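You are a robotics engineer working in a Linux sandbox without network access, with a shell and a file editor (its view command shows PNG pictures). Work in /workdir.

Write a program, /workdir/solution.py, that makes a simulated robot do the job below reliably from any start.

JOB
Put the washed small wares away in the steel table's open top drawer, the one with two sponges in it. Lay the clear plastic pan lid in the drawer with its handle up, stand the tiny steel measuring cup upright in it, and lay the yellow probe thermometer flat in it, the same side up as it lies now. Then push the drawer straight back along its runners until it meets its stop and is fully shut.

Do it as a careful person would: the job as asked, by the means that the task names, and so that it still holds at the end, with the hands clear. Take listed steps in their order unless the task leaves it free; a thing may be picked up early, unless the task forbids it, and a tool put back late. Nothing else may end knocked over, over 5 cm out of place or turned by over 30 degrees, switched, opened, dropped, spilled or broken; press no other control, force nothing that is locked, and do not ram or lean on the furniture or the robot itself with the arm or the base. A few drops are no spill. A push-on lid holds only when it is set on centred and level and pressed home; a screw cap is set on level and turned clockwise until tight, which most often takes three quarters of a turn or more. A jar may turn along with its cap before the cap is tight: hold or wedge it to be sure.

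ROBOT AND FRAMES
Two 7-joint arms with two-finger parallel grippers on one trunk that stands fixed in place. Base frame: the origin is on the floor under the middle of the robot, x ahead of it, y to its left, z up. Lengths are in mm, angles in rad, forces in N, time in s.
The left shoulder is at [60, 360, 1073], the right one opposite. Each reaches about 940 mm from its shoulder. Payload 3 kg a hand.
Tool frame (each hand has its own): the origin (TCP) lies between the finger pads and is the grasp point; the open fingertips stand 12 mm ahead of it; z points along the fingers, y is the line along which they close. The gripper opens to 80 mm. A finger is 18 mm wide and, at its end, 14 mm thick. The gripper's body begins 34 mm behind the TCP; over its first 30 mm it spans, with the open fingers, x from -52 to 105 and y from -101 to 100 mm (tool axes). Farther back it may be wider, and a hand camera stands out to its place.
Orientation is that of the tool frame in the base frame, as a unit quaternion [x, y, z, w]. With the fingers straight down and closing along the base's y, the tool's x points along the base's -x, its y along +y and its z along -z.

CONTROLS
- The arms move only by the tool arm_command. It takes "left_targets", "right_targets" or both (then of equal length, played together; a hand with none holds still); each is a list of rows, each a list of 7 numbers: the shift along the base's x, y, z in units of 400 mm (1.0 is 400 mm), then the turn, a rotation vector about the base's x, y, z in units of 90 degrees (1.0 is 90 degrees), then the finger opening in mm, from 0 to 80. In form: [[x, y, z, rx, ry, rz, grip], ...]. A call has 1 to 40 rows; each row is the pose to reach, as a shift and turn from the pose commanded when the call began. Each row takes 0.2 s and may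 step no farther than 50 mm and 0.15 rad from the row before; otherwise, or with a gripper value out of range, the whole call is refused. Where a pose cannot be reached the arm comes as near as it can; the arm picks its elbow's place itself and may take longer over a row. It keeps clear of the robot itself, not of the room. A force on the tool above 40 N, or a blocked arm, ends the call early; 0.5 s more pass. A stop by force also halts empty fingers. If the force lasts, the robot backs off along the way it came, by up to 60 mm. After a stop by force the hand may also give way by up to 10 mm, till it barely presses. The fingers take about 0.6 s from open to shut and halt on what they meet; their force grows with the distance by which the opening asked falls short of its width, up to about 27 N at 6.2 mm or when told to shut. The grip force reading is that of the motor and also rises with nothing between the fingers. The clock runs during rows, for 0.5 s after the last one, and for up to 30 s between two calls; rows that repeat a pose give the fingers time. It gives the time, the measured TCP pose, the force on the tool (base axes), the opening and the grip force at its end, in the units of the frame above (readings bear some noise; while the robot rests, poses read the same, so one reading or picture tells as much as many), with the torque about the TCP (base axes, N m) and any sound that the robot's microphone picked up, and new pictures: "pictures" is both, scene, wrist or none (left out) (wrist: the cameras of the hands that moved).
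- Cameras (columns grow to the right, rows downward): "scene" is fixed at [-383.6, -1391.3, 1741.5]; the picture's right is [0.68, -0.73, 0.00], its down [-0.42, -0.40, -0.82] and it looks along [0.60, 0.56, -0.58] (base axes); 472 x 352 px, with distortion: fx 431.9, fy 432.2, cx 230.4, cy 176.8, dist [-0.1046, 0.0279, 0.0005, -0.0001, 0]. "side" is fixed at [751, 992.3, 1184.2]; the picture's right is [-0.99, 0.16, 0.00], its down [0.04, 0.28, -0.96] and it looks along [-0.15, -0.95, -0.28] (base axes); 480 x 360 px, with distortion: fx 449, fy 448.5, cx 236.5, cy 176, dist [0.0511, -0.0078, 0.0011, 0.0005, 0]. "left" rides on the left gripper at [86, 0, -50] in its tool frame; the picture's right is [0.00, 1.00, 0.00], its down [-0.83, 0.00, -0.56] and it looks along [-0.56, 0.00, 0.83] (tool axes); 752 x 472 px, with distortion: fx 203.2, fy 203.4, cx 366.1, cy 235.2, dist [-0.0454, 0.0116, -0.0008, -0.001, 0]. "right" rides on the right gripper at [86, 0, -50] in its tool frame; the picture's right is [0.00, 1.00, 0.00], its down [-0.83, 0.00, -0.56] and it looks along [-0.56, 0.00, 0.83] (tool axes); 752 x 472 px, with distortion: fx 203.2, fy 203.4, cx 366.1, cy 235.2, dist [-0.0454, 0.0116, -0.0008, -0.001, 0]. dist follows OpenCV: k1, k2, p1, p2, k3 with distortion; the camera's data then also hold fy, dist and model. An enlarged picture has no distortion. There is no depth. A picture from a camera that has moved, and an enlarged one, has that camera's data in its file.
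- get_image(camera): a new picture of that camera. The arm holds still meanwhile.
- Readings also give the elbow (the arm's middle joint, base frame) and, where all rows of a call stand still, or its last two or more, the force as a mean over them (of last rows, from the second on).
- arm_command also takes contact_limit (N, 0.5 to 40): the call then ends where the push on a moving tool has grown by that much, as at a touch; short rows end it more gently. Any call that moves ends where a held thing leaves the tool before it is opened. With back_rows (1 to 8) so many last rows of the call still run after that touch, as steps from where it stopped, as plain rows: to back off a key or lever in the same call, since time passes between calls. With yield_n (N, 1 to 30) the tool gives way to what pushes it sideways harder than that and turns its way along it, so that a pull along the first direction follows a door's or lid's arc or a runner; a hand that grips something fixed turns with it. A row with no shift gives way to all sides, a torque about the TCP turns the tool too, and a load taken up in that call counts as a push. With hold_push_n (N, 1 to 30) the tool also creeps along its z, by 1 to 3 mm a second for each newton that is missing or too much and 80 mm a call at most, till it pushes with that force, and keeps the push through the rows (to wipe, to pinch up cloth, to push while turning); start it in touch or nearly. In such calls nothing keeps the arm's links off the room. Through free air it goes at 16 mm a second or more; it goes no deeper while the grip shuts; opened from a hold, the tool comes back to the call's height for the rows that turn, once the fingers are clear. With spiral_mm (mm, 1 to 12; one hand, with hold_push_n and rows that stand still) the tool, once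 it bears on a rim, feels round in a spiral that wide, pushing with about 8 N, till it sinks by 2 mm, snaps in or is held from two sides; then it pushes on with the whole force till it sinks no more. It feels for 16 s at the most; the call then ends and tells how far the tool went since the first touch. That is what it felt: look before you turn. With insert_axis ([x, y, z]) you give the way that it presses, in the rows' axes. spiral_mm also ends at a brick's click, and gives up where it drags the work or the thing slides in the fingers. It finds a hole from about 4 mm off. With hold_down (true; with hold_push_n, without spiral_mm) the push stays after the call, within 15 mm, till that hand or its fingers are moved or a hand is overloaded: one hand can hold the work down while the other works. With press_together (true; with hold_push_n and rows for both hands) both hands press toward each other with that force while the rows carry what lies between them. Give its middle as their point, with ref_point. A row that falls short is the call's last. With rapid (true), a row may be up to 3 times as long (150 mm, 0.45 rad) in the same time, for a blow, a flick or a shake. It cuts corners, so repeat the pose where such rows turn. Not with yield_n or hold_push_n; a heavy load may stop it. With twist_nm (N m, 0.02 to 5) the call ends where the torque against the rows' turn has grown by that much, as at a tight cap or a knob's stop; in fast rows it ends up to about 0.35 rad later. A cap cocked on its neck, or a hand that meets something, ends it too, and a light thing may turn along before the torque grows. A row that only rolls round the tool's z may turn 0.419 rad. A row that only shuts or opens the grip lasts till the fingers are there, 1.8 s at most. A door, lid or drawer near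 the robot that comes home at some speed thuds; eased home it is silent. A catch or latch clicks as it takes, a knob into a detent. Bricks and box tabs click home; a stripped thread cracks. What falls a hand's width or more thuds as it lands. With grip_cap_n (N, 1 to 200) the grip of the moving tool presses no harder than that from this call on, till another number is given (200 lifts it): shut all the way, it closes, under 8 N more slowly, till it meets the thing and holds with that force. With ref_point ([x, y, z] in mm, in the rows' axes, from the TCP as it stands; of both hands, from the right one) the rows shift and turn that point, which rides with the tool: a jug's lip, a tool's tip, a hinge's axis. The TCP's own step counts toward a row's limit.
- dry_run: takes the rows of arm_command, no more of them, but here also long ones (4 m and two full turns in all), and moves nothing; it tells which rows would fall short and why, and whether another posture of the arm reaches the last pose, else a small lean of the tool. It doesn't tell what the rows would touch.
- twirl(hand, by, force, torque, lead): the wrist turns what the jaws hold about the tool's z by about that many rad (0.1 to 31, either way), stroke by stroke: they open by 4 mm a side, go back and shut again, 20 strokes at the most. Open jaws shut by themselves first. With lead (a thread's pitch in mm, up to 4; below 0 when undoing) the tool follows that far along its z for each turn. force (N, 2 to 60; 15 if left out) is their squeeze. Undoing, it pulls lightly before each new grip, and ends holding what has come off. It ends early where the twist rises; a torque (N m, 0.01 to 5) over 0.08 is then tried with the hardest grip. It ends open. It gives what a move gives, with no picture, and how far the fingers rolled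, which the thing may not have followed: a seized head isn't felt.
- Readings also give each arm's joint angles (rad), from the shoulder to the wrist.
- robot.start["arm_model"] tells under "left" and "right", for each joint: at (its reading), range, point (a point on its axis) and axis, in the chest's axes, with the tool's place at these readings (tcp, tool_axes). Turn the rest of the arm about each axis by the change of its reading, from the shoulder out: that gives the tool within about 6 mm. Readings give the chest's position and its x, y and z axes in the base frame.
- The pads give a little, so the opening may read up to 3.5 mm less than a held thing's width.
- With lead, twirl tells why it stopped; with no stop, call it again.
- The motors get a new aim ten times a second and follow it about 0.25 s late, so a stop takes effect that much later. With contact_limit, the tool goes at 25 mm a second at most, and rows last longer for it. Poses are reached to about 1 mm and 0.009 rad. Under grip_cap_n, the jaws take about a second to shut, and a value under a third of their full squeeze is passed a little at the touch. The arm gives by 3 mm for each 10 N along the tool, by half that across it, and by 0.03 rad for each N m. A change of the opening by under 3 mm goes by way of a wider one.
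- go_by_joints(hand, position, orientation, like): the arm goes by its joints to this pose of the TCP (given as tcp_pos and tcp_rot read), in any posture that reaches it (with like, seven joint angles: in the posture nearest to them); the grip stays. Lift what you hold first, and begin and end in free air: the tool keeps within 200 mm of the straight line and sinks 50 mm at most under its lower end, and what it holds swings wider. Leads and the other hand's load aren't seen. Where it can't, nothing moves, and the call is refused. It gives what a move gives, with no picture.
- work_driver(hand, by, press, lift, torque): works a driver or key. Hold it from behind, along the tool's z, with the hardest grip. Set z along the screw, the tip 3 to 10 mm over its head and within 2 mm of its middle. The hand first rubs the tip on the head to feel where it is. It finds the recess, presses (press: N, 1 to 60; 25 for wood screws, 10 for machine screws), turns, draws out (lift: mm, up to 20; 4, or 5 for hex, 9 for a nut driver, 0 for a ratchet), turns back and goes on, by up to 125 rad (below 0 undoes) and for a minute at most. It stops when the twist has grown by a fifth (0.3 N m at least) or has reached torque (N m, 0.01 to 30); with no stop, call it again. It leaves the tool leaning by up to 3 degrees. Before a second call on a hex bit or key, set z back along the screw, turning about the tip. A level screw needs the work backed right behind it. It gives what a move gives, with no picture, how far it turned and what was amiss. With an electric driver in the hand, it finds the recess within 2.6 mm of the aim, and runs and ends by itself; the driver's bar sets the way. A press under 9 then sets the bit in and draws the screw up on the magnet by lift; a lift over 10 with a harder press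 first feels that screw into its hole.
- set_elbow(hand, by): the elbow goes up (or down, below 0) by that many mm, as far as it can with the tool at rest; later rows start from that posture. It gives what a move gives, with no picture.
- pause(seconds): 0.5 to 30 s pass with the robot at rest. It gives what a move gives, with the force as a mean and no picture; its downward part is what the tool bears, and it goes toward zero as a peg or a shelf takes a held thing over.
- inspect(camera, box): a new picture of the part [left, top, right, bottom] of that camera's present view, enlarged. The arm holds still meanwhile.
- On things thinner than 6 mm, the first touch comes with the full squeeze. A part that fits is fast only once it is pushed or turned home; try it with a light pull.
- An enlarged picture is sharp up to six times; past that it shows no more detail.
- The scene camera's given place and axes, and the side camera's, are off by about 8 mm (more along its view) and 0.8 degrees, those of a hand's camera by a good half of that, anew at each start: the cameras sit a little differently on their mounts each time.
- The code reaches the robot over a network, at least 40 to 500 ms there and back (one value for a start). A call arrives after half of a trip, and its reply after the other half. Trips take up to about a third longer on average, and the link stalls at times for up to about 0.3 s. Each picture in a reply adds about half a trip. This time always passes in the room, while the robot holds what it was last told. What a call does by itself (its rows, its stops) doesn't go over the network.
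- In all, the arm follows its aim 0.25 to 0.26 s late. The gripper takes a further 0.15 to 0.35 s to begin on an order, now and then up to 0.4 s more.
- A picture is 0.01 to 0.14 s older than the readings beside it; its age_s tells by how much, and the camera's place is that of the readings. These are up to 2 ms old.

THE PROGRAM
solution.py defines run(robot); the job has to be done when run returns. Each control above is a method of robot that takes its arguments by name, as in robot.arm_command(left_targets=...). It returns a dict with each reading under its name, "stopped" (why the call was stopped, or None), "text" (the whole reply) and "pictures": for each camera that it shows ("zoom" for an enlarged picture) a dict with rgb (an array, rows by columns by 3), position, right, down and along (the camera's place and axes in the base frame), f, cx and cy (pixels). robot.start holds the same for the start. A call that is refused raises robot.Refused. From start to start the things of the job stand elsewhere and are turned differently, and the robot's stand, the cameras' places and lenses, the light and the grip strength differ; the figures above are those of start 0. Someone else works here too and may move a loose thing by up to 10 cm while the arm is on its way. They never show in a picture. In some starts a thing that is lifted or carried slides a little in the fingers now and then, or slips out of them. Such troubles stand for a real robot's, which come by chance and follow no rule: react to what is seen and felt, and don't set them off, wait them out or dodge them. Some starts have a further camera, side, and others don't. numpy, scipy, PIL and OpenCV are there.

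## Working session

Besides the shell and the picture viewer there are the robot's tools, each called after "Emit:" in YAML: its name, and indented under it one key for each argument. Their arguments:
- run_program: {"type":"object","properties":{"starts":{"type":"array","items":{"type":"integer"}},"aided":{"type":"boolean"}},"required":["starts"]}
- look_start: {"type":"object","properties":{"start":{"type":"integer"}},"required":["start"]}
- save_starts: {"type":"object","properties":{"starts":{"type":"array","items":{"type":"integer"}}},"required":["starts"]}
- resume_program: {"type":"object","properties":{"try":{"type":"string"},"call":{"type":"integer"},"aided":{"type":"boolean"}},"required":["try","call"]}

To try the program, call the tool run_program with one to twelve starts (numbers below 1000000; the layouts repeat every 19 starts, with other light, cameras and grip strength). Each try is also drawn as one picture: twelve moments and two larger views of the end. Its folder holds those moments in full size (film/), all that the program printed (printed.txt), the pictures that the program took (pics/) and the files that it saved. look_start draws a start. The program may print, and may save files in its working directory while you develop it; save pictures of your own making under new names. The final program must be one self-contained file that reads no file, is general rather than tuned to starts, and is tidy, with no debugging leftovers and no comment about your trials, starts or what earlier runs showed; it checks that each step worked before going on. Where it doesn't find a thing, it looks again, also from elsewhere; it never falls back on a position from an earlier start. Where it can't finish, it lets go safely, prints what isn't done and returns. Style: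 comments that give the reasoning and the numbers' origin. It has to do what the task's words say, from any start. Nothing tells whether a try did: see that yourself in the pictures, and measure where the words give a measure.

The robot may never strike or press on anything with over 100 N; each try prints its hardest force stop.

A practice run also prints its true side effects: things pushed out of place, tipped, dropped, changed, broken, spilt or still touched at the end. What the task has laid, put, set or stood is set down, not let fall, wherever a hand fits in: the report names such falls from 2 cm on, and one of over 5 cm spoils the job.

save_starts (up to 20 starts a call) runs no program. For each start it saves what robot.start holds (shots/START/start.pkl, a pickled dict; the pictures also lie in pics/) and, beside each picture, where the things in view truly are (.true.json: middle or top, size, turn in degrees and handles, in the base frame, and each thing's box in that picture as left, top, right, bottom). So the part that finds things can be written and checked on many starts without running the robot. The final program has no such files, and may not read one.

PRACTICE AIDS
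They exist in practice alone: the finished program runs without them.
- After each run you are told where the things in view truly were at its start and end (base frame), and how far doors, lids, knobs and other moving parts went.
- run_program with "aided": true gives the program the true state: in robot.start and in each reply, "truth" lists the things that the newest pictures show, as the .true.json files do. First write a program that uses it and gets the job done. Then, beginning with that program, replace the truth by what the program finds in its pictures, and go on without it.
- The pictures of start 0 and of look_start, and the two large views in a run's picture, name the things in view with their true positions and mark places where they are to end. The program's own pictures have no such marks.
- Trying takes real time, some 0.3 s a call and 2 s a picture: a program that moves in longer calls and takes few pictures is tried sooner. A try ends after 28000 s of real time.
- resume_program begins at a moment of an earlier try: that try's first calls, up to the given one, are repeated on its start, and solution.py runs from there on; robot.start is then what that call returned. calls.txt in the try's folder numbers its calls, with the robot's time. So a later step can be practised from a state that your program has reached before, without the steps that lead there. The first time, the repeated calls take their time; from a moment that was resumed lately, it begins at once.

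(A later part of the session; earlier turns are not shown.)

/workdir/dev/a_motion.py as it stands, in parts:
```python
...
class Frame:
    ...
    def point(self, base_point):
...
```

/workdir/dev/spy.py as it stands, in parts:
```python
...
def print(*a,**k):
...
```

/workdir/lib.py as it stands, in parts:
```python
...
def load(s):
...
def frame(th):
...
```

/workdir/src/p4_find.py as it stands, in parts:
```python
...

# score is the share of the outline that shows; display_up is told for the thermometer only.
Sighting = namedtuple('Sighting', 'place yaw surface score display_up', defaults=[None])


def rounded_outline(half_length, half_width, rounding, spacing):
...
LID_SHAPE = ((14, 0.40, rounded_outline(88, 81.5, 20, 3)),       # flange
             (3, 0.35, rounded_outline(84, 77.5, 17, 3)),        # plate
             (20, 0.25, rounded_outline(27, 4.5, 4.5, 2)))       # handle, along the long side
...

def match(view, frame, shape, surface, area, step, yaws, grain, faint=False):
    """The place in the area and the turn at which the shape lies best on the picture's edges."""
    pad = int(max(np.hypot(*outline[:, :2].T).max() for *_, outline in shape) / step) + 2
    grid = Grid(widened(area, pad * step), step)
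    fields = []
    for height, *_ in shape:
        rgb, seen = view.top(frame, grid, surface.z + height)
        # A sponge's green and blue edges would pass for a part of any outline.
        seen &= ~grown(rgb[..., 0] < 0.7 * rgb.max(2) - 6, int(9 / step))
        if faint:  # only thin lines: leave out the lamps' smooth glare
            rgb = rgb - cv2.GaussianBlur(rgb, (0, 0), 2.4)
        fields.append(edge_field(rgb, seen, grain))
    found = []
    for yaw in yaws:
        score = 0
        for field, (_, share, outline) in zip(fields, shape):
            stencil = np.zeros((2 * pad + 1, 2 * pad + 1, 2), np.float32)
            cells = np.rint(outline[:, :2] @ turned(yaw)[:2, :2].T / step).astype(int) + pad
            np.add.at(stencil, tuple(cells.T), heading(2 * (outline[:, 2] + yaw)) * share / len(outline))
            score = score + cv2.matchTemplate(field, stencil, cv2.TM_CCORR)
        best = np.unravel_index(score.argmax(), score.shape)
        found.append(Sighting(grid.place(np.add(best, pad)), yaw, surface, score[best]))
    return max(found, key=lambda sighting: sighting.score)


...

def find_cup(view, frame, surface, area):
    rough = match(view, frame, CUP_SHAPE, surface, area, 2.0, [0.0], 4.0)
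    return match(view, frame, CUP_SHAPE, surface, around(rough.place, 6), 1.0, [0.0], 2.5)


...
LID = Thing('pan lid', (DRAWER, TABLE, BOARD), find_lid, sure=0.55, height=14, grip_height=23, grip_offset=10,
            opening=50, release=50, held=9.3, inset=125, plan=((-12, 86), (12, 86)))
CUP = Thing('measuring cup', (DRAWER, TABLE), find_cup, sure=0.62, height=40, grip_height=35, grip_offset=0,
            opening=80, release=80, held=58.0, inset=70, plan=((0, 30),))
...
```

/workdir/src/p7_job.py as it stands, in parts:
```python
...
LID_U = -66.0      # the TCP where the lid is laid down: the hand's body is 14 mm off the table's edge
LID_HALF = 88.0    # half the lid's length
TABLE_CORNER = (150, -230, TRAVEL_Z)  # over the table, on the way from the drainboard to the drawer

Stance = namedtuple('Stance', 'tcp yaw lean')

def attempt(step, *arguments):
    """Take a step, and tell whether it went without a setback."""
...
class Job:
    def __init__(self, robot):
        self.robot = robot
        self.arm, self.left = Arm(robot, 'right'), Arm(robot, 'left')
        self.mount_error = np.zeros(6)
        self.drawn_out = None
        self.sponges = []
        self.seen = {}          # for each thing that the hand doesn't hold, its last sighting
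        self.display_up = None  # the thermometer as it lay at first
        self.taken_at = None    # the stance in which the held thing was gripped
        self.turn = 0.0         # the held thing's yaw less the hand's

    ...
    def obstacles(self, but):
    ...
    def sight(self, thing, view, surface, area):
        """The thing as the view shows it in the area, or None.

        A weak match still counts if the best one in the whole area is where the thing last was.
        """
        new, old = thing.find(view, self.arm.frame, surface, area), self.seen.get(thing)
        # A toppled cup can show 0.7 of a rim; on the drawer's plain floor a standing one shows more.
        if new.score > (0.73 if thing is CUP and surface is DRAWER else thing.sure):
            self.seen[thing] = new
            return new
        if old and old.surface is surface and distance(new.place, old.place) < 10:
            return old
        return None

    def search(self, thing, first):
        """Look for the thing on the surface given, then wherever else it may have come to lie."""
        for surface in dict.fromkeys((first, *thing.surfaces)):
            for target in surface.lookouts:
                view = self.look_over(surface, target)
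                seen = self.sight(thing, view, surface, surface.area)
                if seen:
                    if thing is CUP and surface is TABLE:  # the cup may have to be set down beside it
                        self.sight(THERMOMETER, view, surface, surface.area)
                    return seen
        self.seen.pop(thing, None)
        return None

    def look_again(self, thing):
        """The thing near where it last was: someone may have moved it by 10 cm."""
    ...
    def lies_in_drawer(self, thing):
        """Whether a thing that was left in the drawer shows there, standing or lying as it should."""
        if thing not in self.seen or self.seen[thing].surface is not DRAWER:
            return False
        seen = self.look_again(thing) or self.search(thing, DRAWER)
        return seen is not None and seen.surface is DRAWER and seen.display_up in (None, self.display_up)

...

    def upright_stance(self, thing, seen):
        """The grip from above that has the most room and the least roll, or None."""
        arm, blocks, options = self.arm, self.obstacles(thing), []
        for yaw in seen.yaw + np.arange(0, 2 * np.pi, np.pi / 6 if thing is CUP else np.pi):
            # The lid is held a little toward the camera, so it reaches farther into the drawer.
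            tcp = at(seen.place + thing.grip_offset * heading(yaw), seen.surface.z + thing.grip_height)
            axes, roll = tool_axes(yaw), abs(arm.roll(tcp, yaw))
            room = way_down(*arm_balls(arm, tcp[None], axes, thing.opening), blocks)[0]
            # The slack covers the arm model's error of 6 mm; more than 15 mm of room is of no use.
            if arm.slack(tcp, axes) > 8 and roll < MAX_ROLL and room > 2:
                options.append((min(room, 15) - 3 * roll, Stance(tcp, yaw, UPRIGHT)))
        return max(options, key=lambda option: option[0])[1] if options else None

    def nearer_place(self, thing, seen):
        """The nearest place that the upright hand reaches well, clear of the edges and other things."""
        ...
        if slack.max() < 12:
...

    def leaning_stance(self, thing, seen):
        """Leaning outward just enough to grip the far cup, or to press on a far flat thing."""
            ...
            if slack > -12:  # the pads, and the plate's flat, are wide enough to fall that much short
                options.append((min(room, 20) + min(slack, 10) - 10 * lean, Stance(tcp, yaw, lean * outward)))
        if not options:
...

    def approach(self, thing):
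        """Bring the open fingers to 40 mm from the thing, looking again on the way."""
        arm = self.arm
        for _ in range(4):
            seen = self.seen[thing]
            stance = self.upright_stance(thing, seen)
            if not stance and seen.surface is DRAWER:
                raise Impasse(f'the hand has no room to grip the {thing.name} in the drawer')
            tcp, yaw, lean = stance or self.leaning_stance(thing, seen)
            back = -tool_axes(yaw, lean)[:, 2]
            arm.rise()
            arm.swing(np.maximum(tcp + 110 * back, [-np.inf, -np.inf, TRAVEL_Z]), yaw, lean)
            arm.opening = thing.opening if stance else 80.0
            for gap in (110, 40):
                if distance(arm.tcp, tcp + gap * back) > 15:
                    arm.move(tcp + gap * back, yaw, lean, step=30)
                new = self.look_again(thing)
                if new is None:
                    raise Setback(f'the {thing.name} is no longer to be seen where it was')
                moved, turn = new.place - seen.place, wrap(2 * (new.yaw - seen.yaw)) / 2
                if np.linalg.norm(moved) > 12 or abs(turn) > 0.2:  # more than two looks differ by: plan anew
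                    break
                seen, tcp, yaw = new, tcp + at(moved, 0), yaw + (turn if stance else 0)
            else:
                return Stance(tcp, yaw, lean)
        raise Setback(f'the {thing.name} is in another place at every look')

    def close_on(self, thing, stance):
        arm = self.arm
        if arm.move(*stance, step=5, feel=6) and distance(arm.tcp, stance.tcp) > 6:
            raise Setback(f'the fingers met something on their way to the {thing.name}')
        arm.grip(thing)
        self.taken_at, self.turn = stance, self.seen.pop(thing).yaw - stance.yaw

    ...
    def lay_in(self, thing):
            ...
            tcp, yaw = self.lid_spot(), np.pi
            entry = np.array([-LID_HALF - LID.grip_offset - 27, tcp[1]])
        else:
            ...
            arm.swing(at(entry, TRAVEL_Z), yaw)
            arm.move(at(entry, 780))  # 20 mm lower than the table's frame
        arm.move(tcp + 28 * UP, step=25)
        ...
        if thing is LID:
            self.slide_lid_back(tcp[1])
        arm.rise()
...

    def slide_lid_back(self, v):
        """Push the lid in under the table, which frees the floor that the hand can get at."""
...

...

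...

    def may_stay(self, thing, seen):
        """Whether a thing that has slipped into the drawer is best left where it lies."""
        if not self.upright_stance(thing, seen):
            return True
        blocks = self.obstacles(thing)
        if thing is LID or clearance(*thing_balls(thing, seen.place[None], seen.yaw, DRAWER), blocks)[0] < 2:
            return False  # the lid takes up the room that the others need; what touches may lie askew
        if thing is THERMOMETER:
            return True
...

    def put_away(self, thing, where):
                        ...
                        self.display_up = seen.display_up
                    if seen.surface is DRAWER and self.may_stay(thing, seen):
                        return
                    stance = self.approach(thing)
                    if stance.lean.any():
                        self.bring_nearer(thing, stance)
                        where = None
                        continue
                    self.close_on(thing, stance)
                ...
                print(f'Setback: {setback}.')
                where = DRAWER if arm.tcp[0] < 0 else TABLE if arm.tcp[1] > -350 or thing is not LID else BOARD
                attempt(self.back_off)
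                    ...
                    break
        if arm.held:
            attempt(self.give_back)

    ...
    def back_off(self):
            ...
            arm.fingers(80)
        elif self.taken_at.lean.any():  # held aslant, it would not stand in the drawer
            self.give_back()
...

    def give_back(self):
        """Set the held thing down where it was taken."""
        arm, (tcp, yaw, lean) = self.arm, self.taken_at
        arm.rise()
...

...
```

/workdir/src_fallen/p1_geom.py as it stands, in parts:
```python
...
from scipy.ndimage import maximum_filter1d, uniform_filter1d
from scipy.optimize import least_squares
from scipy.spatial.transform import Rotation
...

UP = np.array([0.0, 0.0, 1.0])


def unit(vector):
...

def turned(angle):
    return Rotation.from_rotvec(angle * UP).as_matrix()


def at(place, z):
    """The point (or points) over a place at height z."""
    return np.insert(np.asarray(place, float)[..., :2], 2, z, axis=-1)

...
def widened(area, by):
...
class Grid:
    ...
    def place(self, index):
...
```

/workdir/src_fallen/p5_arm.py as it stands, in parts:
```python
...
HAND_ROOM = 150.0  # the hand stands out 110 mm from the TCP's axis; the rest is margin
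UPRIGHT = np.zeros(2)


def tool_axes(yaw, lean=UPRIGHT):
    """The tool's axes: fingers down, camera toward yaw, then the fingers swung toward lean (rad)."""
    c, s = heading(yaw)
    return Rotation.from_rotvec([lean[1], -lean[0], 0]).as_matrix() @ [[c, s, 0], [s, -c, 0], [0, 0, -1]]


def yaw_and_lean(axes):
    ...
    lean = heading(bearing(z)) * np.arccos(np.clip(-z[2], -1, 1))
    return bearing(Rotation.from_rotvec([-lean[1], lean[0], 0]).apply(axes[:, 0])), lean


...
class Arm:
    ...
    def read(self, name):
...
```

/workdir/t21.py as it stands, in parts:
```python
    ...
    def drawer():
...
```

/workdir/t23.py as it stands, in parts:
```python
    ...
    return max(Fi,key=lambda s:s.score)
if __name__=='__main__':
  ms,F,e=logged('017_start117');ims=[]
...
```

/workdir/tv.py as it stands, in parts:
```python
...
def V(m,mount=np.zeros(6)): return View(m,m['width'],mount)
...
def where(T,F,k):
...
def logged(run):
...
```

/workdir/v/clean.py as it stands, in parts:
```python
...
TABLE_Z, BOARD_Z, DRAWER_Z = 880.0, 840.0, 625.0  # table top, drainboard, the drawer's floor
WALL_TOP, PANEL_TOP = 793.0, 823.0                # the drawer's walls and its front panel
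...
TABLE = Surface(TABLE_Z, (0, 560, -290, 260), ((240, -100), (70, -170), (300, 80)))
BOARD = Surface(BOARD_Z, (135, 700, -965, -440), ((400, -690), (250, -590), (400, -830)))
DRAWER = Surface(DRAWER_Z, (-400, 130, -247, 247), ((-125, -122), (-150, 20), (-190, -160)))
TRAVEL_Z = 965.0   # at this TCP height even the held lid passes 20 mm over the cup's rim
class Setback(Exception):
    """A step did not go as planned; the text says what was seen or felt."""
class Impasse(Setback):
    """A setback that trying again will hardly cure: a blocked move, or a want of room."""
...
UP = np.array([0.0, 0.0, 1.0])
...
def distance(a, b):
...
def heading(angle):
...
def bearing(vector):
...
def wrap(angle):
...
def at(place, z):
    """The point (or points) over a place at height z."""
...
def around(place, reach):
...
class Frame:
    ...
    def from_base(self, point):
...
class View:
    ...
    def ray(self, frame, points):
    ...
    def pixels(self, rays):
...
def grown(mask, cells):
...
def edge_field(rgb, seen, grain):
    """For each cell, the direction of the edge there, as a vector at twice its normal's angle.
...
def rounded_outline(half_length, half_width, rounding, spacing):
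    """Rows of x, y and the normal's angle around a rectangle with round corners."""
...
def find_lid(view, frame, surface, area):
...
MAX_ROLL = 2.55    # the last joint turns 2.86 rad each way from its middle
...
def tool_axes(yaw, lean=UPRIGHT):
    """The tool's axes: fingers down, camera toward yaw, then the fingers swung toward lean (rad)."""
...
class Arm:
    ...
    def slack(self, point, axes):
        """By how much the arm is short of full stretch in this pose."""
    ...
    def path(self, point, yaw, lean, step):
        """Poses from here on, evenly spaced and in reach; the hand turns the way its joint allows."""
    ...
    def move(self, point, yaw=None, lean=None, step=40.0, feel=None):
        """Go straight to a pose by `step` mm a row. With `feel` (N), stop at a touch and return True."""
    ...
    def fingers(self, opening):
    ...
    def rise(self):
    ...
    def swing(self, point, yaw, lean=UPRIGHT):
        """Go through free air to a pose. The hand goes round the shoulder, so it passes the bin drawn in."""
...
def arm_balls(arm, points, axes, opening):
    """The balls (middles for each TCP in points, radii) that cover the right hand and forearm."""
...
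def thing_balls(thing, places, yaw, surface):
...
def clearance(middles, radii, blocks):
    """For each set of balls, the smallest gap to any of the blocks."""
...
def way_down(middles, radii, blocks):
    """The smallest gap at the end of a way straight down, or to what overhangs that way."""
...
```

```bash
cd /workdir && cat > t28.py <<'E'
from tv import *
from scipy.optimize import differential_evolution
import time
OUT=((14, 0.40, rounded_outline(88, 81.5, 20, 8)),(3, 0.35, rounded_outline(84, 77.5, 17, 8)),(20, 0.25, rounded_outline(27, 4.5, 4.5, 4)))
PTS=np.vstack([at(o,h) for h,s,o in OUT]);TAN=np.vstack([at(heading(o[:,2]+np.pi/2),0) for h,s,o in OUT]);W=np.concatenate([np.full(len(o),s/len(o)) for h,s,o in OUT])
def askew(view,frame,seed,pop=25,it=80,rng=0,reach=45):
    rgb=view.rgb
    seen=(view.usable>0)&~grown(rgb[...,0]<0.7*rgb.max(2)-6,3)
    field=edge_field(rgb-cv2.GaussianBlur(rgb,(0,0),2.4),seen,0.8)
    mid=at(seed.place,seed.surface.z);ray=frame.from_base(view.place)-mid;ray=ray/ray[2]
    def pose(x):
        return mid+x[2][...,None]*ray+at(x[:2].T,0),(Rotation.from_rotvec(at(x[4:].T,0))*Rotation.from_rotvec(x[3][...,None]*UP)).as_matrix()
    def cost(x):
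        p,A=pose(x)
        a,b=(view.pixels(view.ray(frame,p[:,None]+q@A.transpose(0,2,1))) for q in (PTS,PTS+TAN))
        f=cv2.remap(field,a,None,cv2.INTER_LINEAR)
        return (f*heading(2*bearing((b-a)[...,::-1]))).sum(-1)@W
    r=differential_evolution(cost,[(-reach,reach),(-reach,reach),(-45,50),(-np.pi/2,np.pi/2),(-.45,.45),(-.45,.45)],popsize=pop,maxiter=it,tol=0,seed=rng,polish=False,vectorized=True,updating='deferred',strategy=STRAT)
    p,A=pose(r.x)
    return p,r.x[3],r.x[4:],-r.fun
STRAT='best1bin'
if __name__=='__main__':
    ms,F,e=logged('022_start129')
    cases=[(V(m,e),m['n']) for m in ms if m['n'] in (14,15,16,21)]
    for n in (47,49):
        m=json.load(open(f'runs/021_start129/pics/{n:03d}_right.json'));m['rgb']=cv2.imread(f'runs/021_start129/pics/{n:03d}_right.png')[...,::-1].copy();m['width']=80
        cases.append((V(m,e),n))
    for v,n in cases:
        s=find_lid(v,F,TABLE,(0,700,-560,100));print(n,s.place,round(s.score,2))
        for STRAT in ('best1bin','rand1bin','randtobest1bin'):
          for k in range(3):
            t=time.time();p,y,tl,sc=askew(v,F,s,rng=k);print('  ',STRAT,p.round(),round(np.degrees(y)),np.degrees(tl).round(),round(sc,2),round(time.time()-t,1))
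E
python3 t28.py
```

```text
14 [ 181. -232.] 0.47
   best1bin [ 151. -227.  914.] 0 [ 5. -8.] 0.76 0.3
   best1bin [ 151. -227.  916.] -1 [ 6. -8.] 0.76 0.3
   best1bin [ 151. -227.  916.] -1 [ 6. -8.] 0.76 0.3
   rand1bin [ 152. -228.  914.] -1 [ 4. -9.] 0.76 0.3
   rand1bin [ 151. -228.  914.] -1 [ 5. -7.] 0.76 0.3
   rand1bin [ 151. -227.  916.] 0 [ 5. -9.] 0.76 0.3
   randtobest1bin [ 151. -227.  914.] 0 [ 5. -8.] 0.76 0.3
   randtobest1bin [ 151. -227.  914.] 0 [ 5. -8.] 0.76 0.3
   randtobest1bin [ 151. -227.  914.] 0 [ 5. -8.] 0.76 0.3
15 [ 190. -229.] 0.54
   best1bin [ 150. -231.  913.] 0 [ 1. -8.] 0.9 0.3
   best1bin [ 150. -231.  913.] 0 [ 1. -7.] 0.9 0.3
   best1bin [ 150. -231.  914.] 0 [ 1. -8.] 0.9 0.3
   rand1bin [ 148. -231.  916.] 0 [ 2. -7.] 0.9 0.3
   rand1bin [ 152. -231.  912.] 0 [ 0. -8.] 0.9 0.3
   rand1bin [ 150. -231.  913.] 0 [ 1. -7.] 0.9 0.3
   randtobest1bin [ 150. -231.  914.] 0 [ 0. -7.] 0.9 0.3
   randtobest1bin [ 150. -231.  914.] 0 [ 0. -8.] 0.9 0.3
   randtobest1bin [ 150. -231.  913.] 0 [ 1. -8.] 0.9 0.3
16 [ 345. -358.] 0.38
   best1bin [ 329. -328.  900.] -5 [7. 3.] 0.37 0.3
   best1bin [ 333. -331.  897.] -1 [6. 1.] 0.37 0.3
   best1bin [ 351. -371.  864.] 2 [ 1. -3.] 0.35 0.3
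   rand1bin [ 352. -338.  864.] 8 [20. -4.] 0.4 0.3
   rand1bin [ 343. -363.  840.] -3 [18. -0.] 0.39 0.3
   rand1bin [ 350. -339.  861.] 10 [19. -4.] 0.36 0.3
   randtobest1bin [ 360. -371.  835.] 5 [18. -4.] 0.45 0.3
   randtobest1bin [ 360. -370.  835.] 5 [18. -4.] 0.45 0.3
   randtobest1bin [ 360. -371.  835.] 4 [17. -4.] 0.45 0.3
21 [ 165. -193.] 0.52
   best1bin [ 153. -233.  916.] -1 [ 0. -7.] 0.74 0.3
   best1bin [ 186. -135.  835.] -13 [ 12. -21.] 0.63 0.3
   best1bin [ 153. -233.  916.] -1 [ 0. -7.] 0.74 0.3
   rand1bin [ 150. -234.  916.] 2 [ 1. -4.] 0.67 0.3
   rand1bin [ 151. -239.  919.] 0 [-0. -8.] 0.69 0.3
   rand1bin [ 151. -222.  908.] -1 [  1. -11.] 0.64 0.3
   randtobest1bin [ 153. -233.  916.] -1 [ 0. -7.] 0.74 0.3
   randtobest1bin [ 187. -135.  835.] -13 [ 11. -21.] 0.63 0.3
   randtobest1bin [ 153. -232.  915.] -1 [ 0. -7.] 0.74 0.3
47 [ 271. -482.] 0.35
   best1bin [ 312. -440.  846.] 35 [-14.  26.] 0.51 0.3
   best1bin [ 312. -440.  846.] 35 [-14.  26.] 0.51 0.3
   best1bin [ 312. -440.  846.] 35 [-14.  26.] 0.51 0.3
   rand1bin [ 302. -451.  866.] 36 [-14.  25.] 0.48 0.3
   rand1bin [ 264. -474.  885.] -49 [23.  8.] 0.49 0.3
   rand1bin [ 264. -477.  889.] -51 [15.  9.] 0.5 0.3
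   randtobest1bin [ 312. -439.  846.] 35 [-14.  26.] 0.51 0.3
   randtobest1bin [ 263. -477.  888.] -51 [16.  8.] 0.51 0.3
   randtobest1bin [ 263. -477.  889.] -51 [15.  8.] 0.51 0.3
49 [ 259. -476.] 0.71
   best1bin [ 257. -479.  891.] -53 [17. -1.] 0.91 0.3
   best1bin [ 257. -479.  891.] -53 [17. -2.] 0.91 0.3
   best1bin [ 257. -479.  891.] -53 [17. -1.] 0.91 0.3
   rand1bin [ 257. -479.  890.] -53 [17. -1.] 0.91 0.3
   rand1bin [ 258. -479.  889.] -53 [17. -1.] 0.91 0.3
   rand1bin [ 258. -478.  889.] -53 [17. -1.] 0.91 0.3
   randtobest1bin [ 257. -479.  891.] -53 [17. -1.] 0.91 0.3
   randtobest1bin [ 257. -479.  891.] -53 [17. -2.] 0.91 0.3
   randtobest1bin [ 257. -479.  891.] -53 [17. -1.] 0.91 0.3
```

```bash
cd /workdir && cat > t29.py <<'E'
from t28 import *
import t28,os
rows=[]
for d in sorted(glob.glob('runs/01[6-7]*')+glob.glob('runs/02[02]*')):
    if not os.path.exists(d+'/log.txt'): continue
    ms,F,e=logged(d[5:]);k=0
    for m in ms:
        if m['cam']!='right' or m['n']<8 or NAMES['lid'] not in m['fresh']: continue
        p,y=where(m['truth'],F,'lid')
        if abs(p[2]-852)>2 and abs(p[2]-636)>2: continue
        if p[2]<700 and p[0]>40: continue
        if not ('search' in m['label'] or 'approach' in m['label'] or 'lies_in' in m['label']): continue
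        S=BOARD if p[2]>800 else DRAWER;v=V(m,e)
        s=find_lid(v,F,S,around(p,30))
        if s.score<0.55: continue
        k+=1
        if k>6: break
        q,yy,tl,sc=askew(v,F,s)
        dist=distance(F.from_base(v.place),p)
        print(d[5:],m['n'],m['label'][5:25],int(dist),round(s.score,2),round(sc,2),(q-at(p,S.z)).round(),np.degrees(tl).round())
E
python3 t29.py | head -70
```

```text
020_start81 8 look_over<search 453 0.92 0.9 [-17.   6.  18.] [-0.  1.]
020_start81 9 look_again<approach< 140 0.56 0.63 [-2. -7. -5.] [10. -6.]
020_start81 10 look_again<approach< 183 0.74 0.79 [-1.  0.  3.] [0. 0.]
020_start81 11 look_again<approach< 120 0.68 0.69 [-2.  1.  2.] [1. 1.]
020_start81 13 look_again<approach< 194 0.94 0.94 [-1. -0. -2.] [-0. -0.]
020_start81 14 look_again<approach< 137 0.73 0.72 [1. 0. 2.] [-1. -2.]
020_start86 8 look_over<search 352 0.87 0.86 [ 2.  6. -5.] [ 7. -2.]
020_start86 10 look_over<search 351 0.86 0.86 [-2. -1.  7.] [ 4. -3.]
020_start86 11 look_again<approach< 199 0.88 0.9 [2. 1. 5.] [ 4. -2.]
020_start86 12 look_again<approach< 142 0.65 0.51 [-1. 19. 32.] [-12.  24.]
020_start86 13 look_again<lies_in_d 453 0.85 0.83 [-5. -2. 12.] [-2. -4.]
020_start86 21 look_again<lies_in_d 453 0.88 0.86 [-7.  7. 19.] [-1. -1.]
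020_start88 8 look_over<search 317 0.91 0.89 [-3.  1.  6.] [ 1. -7.]
020_start88 9 look_again<approach< 161 0.7 0.55 [ 15. -15.  17.] [-3. 24.]
020_start88 10 look_again<approach< 195 0.79 0.81 [-1. -0. -3.] [-0.  1.]
020_start88 11 look_again<approach< 138 0.67 0.65 [-1.  0.  2.] [2. 0.]
020_start88 12 look_again<lies_in_d 449 0.8 0.82 [-3.  0.  8.] [5. 1.]
020_start88 17 look_again<lies_in_d 446 0.87 0.87 [-8.  5. 18.] [1. 0.]
020_start91 8 look_over<search 350 0.68 0.67 [-2.  6. 14.] [ 0. -2.]
020_start91 9 look_again<approach< 244 0.9 0.9 [-1.  2.  7.] [ 2. -3.]
020_start91 10 look_again<approach< 213 0.77 0.79 [-1. -1.  2.] [3. 2.]
020_start91 11 look_again<approach< 157 0.58 0.62 [-2. -8. -6.] [ 9. -9.]
020_start91 13 look_again<approach< 206 0.93 0.93 [-0. -1. -1.] [-1. -0.]
020_start91 14 look_again<approach< 149 0.71 0.72 [ 1. -0.  4.] [-2. -2.]
022_start122 8 look_over<search 337 0.94 0.93 [-6. -1. 12.] [ 1. -4.]
022_start122 9 look_again<approach 198 0.94 0.93 [ 2.  1. -3.] [-0. -1.]
022_start122 10 look_again<approach 138 0.73 0.72 [2. 2. 1.] [ 1. -2.]
022_start122 11 look_again<lies_in_d 450 0.85 0.84 [0. 1. 4.] [ 5. -1.]
022_start122 18 look_again<lies_in_d 434 0.86 0.85 [-3. -0. 12.] [-2. -6.]
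022_start122 26 look_over<search<lie 452 0.85 0.86 [-2.  2.  7.] [ 4. -0.]
022_start129 8 look_over<search 342 0.68 0.68 [-2.  9. 17.] [ 2. -1.]
022_start129 9 look_again<approach 209 0.76 0.79 [-1. -1.  3.] [1. 2.]
022_start129 10 look_again<approach 152 0.58 0.62 [-5. -4. -6.] [  7. -10.]
022_start129 12 look_again<approach 201 0.91 0.92 [ 1. -1. -2.] [-1.  0.]
022_start129 13 look_again<approach 142 0.72 0.72 [ 1. -2.  3.] [-2. -2.]
022_start130 8 look_over<search 370 0.93 0.92 [-8.  6. 16.] [-2. -2.]
022_start130 9 look_again<approach 204 0.74 0.77 [ 2. -0.  4.] [ 1. -1.]
022_start130 10 look_again<approach 147 0.67 0.68 [-1.  2.  2.] [1. 0.]
022_start130 11 look_again<lies_in_d 457 0.84 0.83 [-4.  1. 13.] [-1. -1.]
022_start130 15 look_over<search 461 0.84 0.83 [-3.  2.  9.] [ 4. -1.]
022_start130 25 look_again<lies_in_d 457 0.85 0.85 [ 11.  -6. -20.] [3. 0.]
```

```bash
cd /workdir && rm -rf src_bak4 && cp -r src src_bak4 && python3 - <<'E'
import re
def sub(f,a,b,n=1):
    s=open('src/'+f).read();assert s.count(a)>=1,(f,a);assert n==0 or s.count(a)==n,(f,a,s.count(a));open('src/'+f,'w').write(s.replace(a,b))
sub('p1_geom.py','from scipy.optimize import least_squares','from scipy.optimize import differential_evolution, least_squares')
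sub('p1_geom.py','UP = np.array([0.0, 0.0, 1.0])\n','UP = np.array([0.0, 0.0, 1.0])\nUPRIGHT = np.zeros(2)  # a lean is a level vector: the way the fingers swing, and by how many rad\n')
sub('p1_geom.py','''def turned(angle):
    return Rotation.from_rotvec(angle * UP).as_matrix()
''','''def turned(angle):
    return Rotation.from_rotvec(np.multiply.outer(angle, UP)).as_matrix()


def leaned(lean):
    return Rotation.from_rotvec(np.cross(at(lean, 0), UP)).as_matrix()
''')
sub('p5_arm.py','UPRIGHT = np.zeros(2)\n','')
sub('p5_arm.py','''then the fingers swung toward lean (rad)."""''','''then the whole hand leaned."""''')
sub('p5_arm.py','Rotation.from_rotvec([lean[1], -lean[0], 0]).as_matrix() @','leaned(lean) @')
sub('p5_arm.py','bearing(Rotation.from_rotvec([-lean[1], lean[0], 0]).apply(axes[:, 0]))','bearing(leaned(-lean) @ axes[:, 0])')
sub('p4_find.py','''# score is the share of the outline that shows; display_up is told for the thermometer only.
Sighting = namedtuple('Sighting', 'place yaw surface score display_up', defaults=[None])
''','''# score is the share of the outline that shows; display_up is told for the thermometer only.
# A lid that lies askew has its middle `lift` over the surface, and is square to a hand with this lean.
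Sighting = namedtuple('Sighting', 'place yaw surface score display_up lift lean', defaults=[None, 0.0, UPRIGHT])
''')
sub('p4_find.py','''def match(view''','''def thin_lines(rgb):
    """What is left of a picture without the lamps' smooth glare."""
    return rgb - cv2.GaussianBlur(rgb, (0, 0), 2.4)


def match(view''')
sub('p4_find.py','''        if faint:  # only thin lines: leave out the lamps' smooth glare
            rgb = rgb - cv2.GaussianBlur(rgb, (0, 0), 2.4)
        fields.append(edge_field(rgb, seen, grain))
''','''        fields.append(edge_field(thin_lines(rgb) if faint else rgb, seen, grain))
''')
sub('p4_find.py','''def find_cup(''','''def fit_lid_askew(view, frame, surface, through):
    """The lid's pose in space that lies best on the picture's edges, near the line of sight through a point."""
    field = edge_field(thin_lines(view.rgb), view.usable > 0, 0.8)
    marks = np.vstack([np.insert(outline[::3], 2, [[height], [share / len(outline[::3])]], 1)
                       for height, share, outline in LID_SHAPE])
    points, shares, tangents = marks[:, :3], marks[:, 3], at(heading(marks[:, 4] + np.pi / 2), 0)
    sight = frame.from_base(view.place) - through

    def middle(x):  # x holds the shift along u and v, the lift, the yaw and the lean
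        return through + np.multiply.outer(surface.z + x[2] - through[2], sight / sight[2]) + at(x[:2].T, 0)

    def misfit(x):
        axes = np.swapaxes(leaned(x[4:].T) @ turned(x[3]), 1, 2)
        on, beyond = (view.pixels(view.ray(frame, middle(x)[:, None] + p @ axes)) for p in (points, points + tangents))
        doubled = heading(2 * bearing((beyond - on)[..., ::-1]))
        return (cv2.remap(field, on, None, cv2.INTER_LINEAR) * doubled).sum(-1) @ shares

    # What it can lie on is 50 mm high at most, which tips it by up to 0.5 rad.
    limits = [(-45, 45), (-45, 45), (-5, 65), (0, np.pi), (-0.5, 0.5), (-0.5, 0.5)]
    fit = differential_evolution(misfit, limits, 'randtobest1bin', popsize=25, maxiter=80, tol=0, seed=0,
                                 polish=False, vectorized=True, updating='deferred')
    return Sighting(middle(fit.x)[:2], fit.x[3], surface, -fit.fun, None, fit.x[2], fit.x[4:])


def find_slipped_lid(view, frame, surface, area):
    """After a slip the lid may lie askew: on a rim, across the gap beside the table, or on a thing."""
    area = widened(area, 0 if surface is DRAWER else 80)
    seeds = [find_lid(view, frame, surface._replace(z=surface.z + lift), area) for lift in (0, 30)]
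    fits = [fit_lid_askew(view, frame, surface, at(seed.place, seed.surface.z)) for seed in seeds]
    # Being freer, a fit gains up to 0.05 even on a level lid.
    return max([seeds[0]._replace(surface=surface), *(fit._replace(score=fit.score - 0.06) for fit in fits)],
               key=lambda sighting: sighting.score)


def find_cup(''')
E
cat > t30.py <<'E'
from tv import *
import time
ms,F,e=logged('022_start129')
cases=[(V(m,e),m['n'],S) for m in ms for n,S in ((14,TABLE),(15,TABLE),(16,TABLE),(17,DRAWER),(18,DRAWER),(19,DRAWER),(20,BOARD),(21,BOARD),(22,BOARD)) if m['n']==n]
for n,S in ((47,BOARD),(49,BOARD),(52,BOARD),(55,DRAWER),(57,DRAWER),(60,DRAWER),(63,TABLE),(65,TABLE),(68,TABLE)):
    m=json.load(open(f'runs/021_start129/pics/{n:03d}_right.json'));m['rgb']=cv2.imread(f'runs/021_start129/pics/{n:03d}_right.png')[...,::-1].copy();m['width']=80
    cases.append((V(m,e),n,S))
for v,n,S in cases:
    t=time.time();s=find_slipped_lid(v,F,S,S.area);print(n,S.z,s.place.round(),round(np.degrees(s.yaw)),round(s.lift),np.degrees(s.lean).round(),round(s.score,2),round(time.time()-t,1))
E
python3 t30.py
```

```text
Traceback (most recent call last):
TypeError: fit_lid_askew.<locals>.misfit() takes 1 positional argument but 15 were given

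The above exception was the direct cause of the following exception:

Traceback (most recent call last):
TypeError: The map-like callable must be of the form f(func, iterable)

The above exception was the direct cause of the following exception:

Traceback (most recent call last):
  File "/workdir/t30.py", line 9, in <module>
    t=time.time();s=find_slipped_lid(v,F,S,S.area);print(n,S.z,s.place.round(),round(np.degrees(s.yaw)),round(s.lift),np.degrees(s.lean).round(),round(s.score,2),round(time.time()-t,1))
                    ~~~~~~~~~~~~~~~~^^^^^^^^^^^^^^
  File "<string>", line 92, in find_slipped_lid
  File "<string>", line 83, in fit_lid_askew
RuntimeError: The map-like callable must be of the form f(func, iterable), returning a sequence of numbers the same length as 'iterable'
```

```bash
cd /workdir && cat > ed.py <<'E'
def sub(f,a,b,n=1):
    s=open('src/'+f).read();assert s.count(a)>=1,(f,a);assert n==0 or s.count(a)==n,(f,a,s.count(a));open('src/'+f,'w').write(s.replace(a,b))
E
python3 - <<'E'
from ed import sub
sub('p4_find.py','''def fit_lid_askew(view, frame, surface, through):
    """The lid's pose in space that lies best on the picture's edges, near the line of sight through a point."""''','''def fit_lid_askew(view, frame, surface, seed):
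    """The lid's pose in space that lies best on the picture's edges, near the line of sight to a level match."""''')
sub('p4_find.py','''    sight = frame.from_base(view.place) - through
''','''    through = at(seed.place, seed.surface.z)
    sight = frame.from_base(view.place) - through
''')
sub('p4_find.py','''(-5, 65), (0, np.pi), (-0.5, 0.5), (-0.5, 0.5)]
    fit = differential_evolution(misfit, limits, 'randtobest1bin', popsize=25, maxiter=80, tol=0, seed=0,
                                 polish=False, vectorized=True, updating='deferred')''','''(-5, 65), (seed.yaw - 0.5, seed.yaw + 2.1), (-0.5, 0.5), (-0.5, 0.5)]
    fit = differential_evolution(misfit, limits, strategy='randtobest1bin', popsize=25, maxiter=80, tol=0,
                                 seed=0, polish=False, vectorized=True, updating='deferred')''')
sub('p4_find.py','at(seed.place, seed.surface.z)) for seed in seeds]','seed) for seed in seeds]')
sub('p4_find.py','[seeds[0]._replace(surface=surface), *(fit','[seeds[0], *(fit')
sub('p4_find.py','seeds = [find_lid(view, frame, surface._replace(z=surface.z + lift), area) for lift in (0, 30)]','seeds = [find_lid(view, frame, plane, area) for plane in (surface, surface._replace(z=surface.z + 30))]')
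E
python3 t30.py
```

```text
14 880.0 [ 152. -228.] 180 35 [7. 4.] 0.7 3.2
15 880.0 [ 147. -232.] -1 38 [ 7. -1.] 0.84 3.4
16 880.0 [661. -94.] 89 16 [24.  4.] 0.45 3.3
17 625.0 [-194.  113.] 8 31 [-19.  19.] 0.66 2.6
18 625.0 [-197.  115.] 2 64 [-25.   3.] 0.65 2.6
19 625.0 [-233. -240.] -2 0 [0. 0.] 0.44 2.6
20 840.0 [ 271. -968.] 178 65 [-1.  1.] 0.41 3.3
21 840.0 [ 246. -935.] 10 45 [ 1. 20.] 0.53 3.3
22 840.0 [  373. -1035.] 180 0 [0. 0.] 0.51 3.3
47 840.0 [ 271. -969.] 178 64 [-1.  1.] 0.41 3.3
49 840.0 [ 256. -479.] 127 52 [ 2. 17.] 0.85 3.3
52 840.0 [  373. -1034.] 180 0 [0. 0.] 0.5 3.4
55 625.0 [-196.  115.] 6 26 [-16.  22.] 0.63 2.7
57 625.0 [-196.  116.] 2 63 [-25.   3.] 0.65 2.6
60 625.0 [-233. -240.] -2 0 [0. 0.] 0.44 2.6
63 880.0 [255. 300.] 82 -5 [ -2. -10.] 0.57 3.4
65 880.0 [-86. -42.] 88 -5 [  4. -22.] 0.51 3.4
68 880.0 [256. 298.] 87 -5 [ -7. -13.] 0.57 3.3
```

```bash
cd /workdir && python3 - <<'E'
from ed import sub
s=open('src/p4_find.py').read()
a=s.index('def find_slipped_lid');b=s.index('def find_cup(')
s=s[:a]+'''def find_lid_askew(view, frame, surface, area):
    """A lid that has slipped may lie on a rim, across the gap beside the table, or on another thing."""
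    seeds = [find_lid(view, frame, surface._replace(z=surface.z + lift), area) for lift in (0, 30)]
    best = max((fit_lid_askew(view, frame, surface, seed) for seed in seeds), key=lambda sighting: sighting.score)
    return best._replace(score=best.score - 0.06)  # being freer, the fit gains that much on anything


'''+s[b:]
open('src/p4_find.py','w').write(s)
sub('p4_find.py','''def thin_lines(rgb):''','''def off_sponges(rgb, cells):
    """A sponge's green and blue edges would pass for a part of any outline."""
    return ~grown(rgb[..., 0] < 0.7 * rgb.max(2) - 6, cells)


def thin_lines(rgb):''')
sub('p4_find.py','''        # A sponge's green and blue edges would pass for a part of any outline.
        seen &= ~grown(rgb[..., 0] < 0.7 * rgb.max(2) - 6, int(9 / step))
''','''        seen &= off_sponges(rgb, int(9 / step))
''')
sub('p4_find.py','view.usable > 0, 0.8)','(view.usable > 0) & off_sponges(view.rgb, 4), 0.8)')

sub('p7_job.py',"Stance = namedtuple('Stance', 'tcp yaw lean')","# far marks the stance, leaning outward, from which a thing can only be brought nearer.\nStance = namedtuple('Stance', 'tcp yaw lean far')")
sub('p7_job.py','''        self.taken_at = None ''','''        self.lid_lost = None    # where the hand was when the lid slipped out of it
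        self.taken_at = None ''')
sub('p7_job.py','''        # A toppled cup can''','''        if thing is LID and self.lid_lost is not None:  # only near there: elsewhere, edges would mislead the fit
            askew = find_lid_askew(view, self.arm.frame, surface, around(self.lid_lost, 130))
            new = max(new, askew, key=lambda sighting: sighting.score)
        # A toppled cup can''')
sub('p7_job.py','''            for target in surface.lookouts:
''','''            lost = [self.lid_lost] if thing is LID and self.lid_lost is not None and surface is not DRAWER else []
            for target in (*lost, *surface.lookouts):
''')
sub('p7_job.py','''        return seen is not None and seen.surface is DRAWER and seen.display_up in (None, self.display_up)''','''        return bool(seen) and seen.surface is DRAWER and not seen.lift and seen.display_up in (None, self.display_up)''')
s=open('src/p7_job.py').read()
a=s.index('    def upright_stance');b=s.index('    def nearer_place')
s=s[:a]+'''    def square_stance(self, thing, seen):
        """The grip from above that has the most room and the least roll, or None."""
        arm, blocks, options = self.arm, self.obstacles(thing), []
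        for yaw in seen.yaw + np.arange(0, 2 * np.pi, np.pi / 6 if thing is CUP else np.pi):
            # The lid is held a little toward the camera, so it reaches farther into the drawer.
            grip = tool_axes(yaw, seen.lean) @ (thing.grip_offset, 0, -thing.grip_height)
            tcp, roll = at(seen.place, seen.surface.z + seen.lift) + grip, abs(arm.roll(seen.place, yaw))
            # A lid that lies askew can't be dragged, but its handle allows for a hand that is a little off square.
            outward = heading(arm.outward(tcp))
            for lean in (seen.lean, seen.lean / 2, seen.lean + 0.2 * outward)[:3 if seen.lift else 1]:
                axes = tool_axes(yaw, lean)
                room = way_down(*arm_balls(arm, tcp[None], axes, thing.opening), blocks)[0]
                # The slack covers the arm model's error of 6 mm; more than 15 mm of room is of no use.
                if arm.slack(tcp, axes) > 8 and roll < MAX_ROLL and room > 2:
                    merit = min(room, 15) - 3 * roll - 50 * distance(lean, seen.lean)
                    options.append((merit, Stance(tcp, yaw, lean, far=False)))
        return max(options, key=lambda option: option[0])[1] if options else None

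'''+s[b:]
a=s.index('    def approach');b=s.index('    def close_on')
s=s[:a]+'''    def approach(self, thing):
        """Bring the open fingers close to the thing, looking again on the way."""
        arm = self.arm
        for _ in range(4):
            seen = self.seen[thing]
            stance = self.square_stance(thing, seen)
            if not stance and (seen.surface is DRAWER or seen.lift):
                raise Impasse(f'the hand has no room to grip the {thing.name} where it lies')
            tcp, yaw, lean, far = stance or self.leaning_stance(thing, seen)
            back = -tool_axes(yaw, lean)[:, 2]
            arm.rise()
            arm.swing(np.maximum(tcp + 110 * back, [-np.inf, -np.inf, TRAVEL_Z]), yaw, lean)
            arm.opening = 80.0 if far else thing.opening
            # From 40 mm off, too little of the lid is in view to tell whether it lies askew.
            for gap in (110, 40) if self.lid_lost is None else (110,):
                if distance(arm.tcp, tcp + gap * back) > 15:
                    arm.move(tcp + gap * back, yaw, lean, step=30)
                new = self.look_again(thing)
                if new is None:
                    raise Setback(f'the {thing.name} is no longer to be seen where it was')
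                moved, turn = at(new.place - seen.place, new.lift - seen.lift), wrap(2 * (new.yaw - seen.yaw)) / 2
                if np.linalg.norm(moved) > 12 or abs(turn) + distance(new.lean, seen.lean) > 0.2:
                    break  # more than two looks differ by: plan anew
                seen, tcp, yaw = new, tcp + moved, yaw + (0 if far else turn)
            else:
                return Stance(tcp, yaw, lean, far)
        raise Setback(f'the {thing.name} is in another place at every look')

'''+s[b:]
a=s.index('    def slide_lid_back');b=s.index('    def may_stay')
s=s[:a]+'''    def slide_lid_back(self):
        """Push the lid in under the table, which frees the floor that the hand can get at."""
        arm, seen, blocks = self.arm, self.seen[LID], self.obstacles(LID)
        v = np.clip(seen.place[1], -130, 130)  # the hand stays 16 mm off the walls
        half = abs(heading(seen.yaw)) @ (68, 61.5) + 20  # of its extent along u: its corners' middles and radius
        # The open fingers, 9 mm to each side of the TCP, go down 8 mm before its near edge.
        start = np.array([seen.place[0] - half - 17, v, DRAWER_Z + LID.height + 2])

        def merit(lean):  # leaning toward the front takes the wrist away from the panel
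            axes = tool_axes(np.pi, (lean, 0))
            gap = clearance(*arm_balls(arm, start[None], axes, LID.release), blocks)[0]
            return min(gap, 2 * arm.slack(start, axes), 22) + lean

        lean = max(np.arange(0, -0.4, -0.02), key=merit)
        if merit(lean) > 4 and start[0] < LID_U - 20:
            if arm.tcp[2] > WALL_TOP:
                arm.swing((ENTRY_U, v, TRAVEL_Z), np.pi)
                arm.opening = LID.release
                arm.move((ENTRY_U, v, UNDER_FRAME_Z))
            arm.move(start + 40 * UP, np.pi, (lean, 0))
            if not arm.move(start, step=4, feel=5):
                arm.move((LID_U + 4, v, start[2] - 1), np.pi, UPRIGHT, step=6, feel=8)
                self.seen[LID] = seen._replace(place=np.array([arm.tcp[0] + 9 + half, seen.place[1]]))
        if arm.tcp[2] < WALL_TOP:
            arm.move((ENTRY_U, v, DRAWER_Z + 75), np.pi, UPRIGHT)

'''+s[b:]
open('src/p7_job.py','w').write(s)
sub('p7_job.py','self.slide_lid_back(tcp[1])','self.slide_lid_back()')
sub('p7_job.py',"LID_HALF = 88.0    # half the lid's length\n","ENTRY_U = -125.0   # the TCP where the lid goes down: it is then 27 mm off the table's edge\nUNDER_FRAME_Z = 780.0  # 20 mm lower than the table's frame\n")
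sub('p7_job.py','np.array([-LID_HALF - LID.grip_offset - 27, tcp[1]])','np.array([ENTRY_U, tcp[1]])')
sub('p7_job.py',"arm.move(at(entry, 780))  # 20 mm lower than the table's frame","arm.move(at(entry, UNDER_FRAME_Z))")
sub('p7_job.py','Stance(tcp, yaw, lean * outward))','Stance(tcp, yaw, lean * outward, far=True))')
sub('p7_job.py','arm.move(*stance, step=5','arm.move(*stance[:3], step=5')
sub('p7_job.py','''        self.taken_at, self.turn = stance, self.seen.pop(thing).yaw - stance.yaw''','''        self.taken_at, self.turn, self.lid_lost = stance, self.seen.pop(thing).yaw - stance.yaw, None''')
sub('p7_job.py','if stance.lean.any():','if stance.far:')
sub('p7_job.py','elif self.taken_at.lean.any():','elif self.taken_at.far:')
sub('p7_job.py','arm, (tcp, yaw, lean) = self.arm, self.taken_at','arm, (tcp, yaw, lean, _) = self.arm, self.taken_at')
sub('p7_job.py','''        if not self.upright_stance(thing, seen):
            return True
        blocks = self.obstacles(thing)
        if thing is LID or clearance(*thing_balls(thing, seen.place[None], seen.yaw, DRAWER), blocks)[0] < 2:
            return False  # the lid takes up the room that the others need; what touches may lie askew
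''','''        if not self.square_stance(thing, seen):
            return True
        if thing is LID:  # it takes up the room that the others need, unless it is where it was to be laid
            return not seen.lift and seen.place[0] > LID_U - 15
        blocks = self.obstacles(thing)
        if clearance(*thing_balls(thing, seen.place[None], seen.yaw, DRAWER), blocks)[0] < 2:
            return False  # what touches something may lie askew
''')
sub('p7_job.py','''                    if seen.surface is DRAWER and self.may_stay(thing, seen):
                        return
''','''                    if seen.surface is DRAWER and self.may_stay(thing, seen):
                        if thing is LID and not seen.lift:
                            self.slide_lid_back()
                            arm.rise()
                            arm.fingers(80)
                        return
''')
sub('p7_job.py','''                where = DRAWER if arm.tcp[0] < 0''','''                if thing is LID and self.taken_at and not arm.held and thing not in self.seen:
                    self.lid_lost = arm.tcp[:2]
                where = DRAWER if arm.tcp[0] < 0''')
sub('p7_job.py','''        if arm.held:
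            attempt(self.give_back)''','''        if arm.held:
            attempt(self.give_back)''')
E
grep -n "lid_lost" src/*.py
```

```text
src/p7_job.py:36:        self.lid_lost = None    # where the hand was when the lid slipped out of it
src/p7_job.py:112:        if thing is LID and self.lid_lost is not None:  # only near there: elsewhere, edges would mislead the fit
src/p7_job.py:113:            askew = find_lid_askew(view, self.arm.frame, surface, around(self.lid_lost, 130))
src/p7_job.py:126:            lost = [self.lid_lost] if thing is LID and self.lid_lost is not None and surface is not DRAWER else []
src/p7_job.py:222:            for gap in (110, 40) if self.lid_lost is None else (110,):
src/p7_job.py:241:        self.taken_at, self.turn, self.lid_lost = stance, self.seen.pop(thing).yaw - stance.yaw, None
src/p7_job.py:396:                    self.lid_lost = arm.tcp[:2]
```

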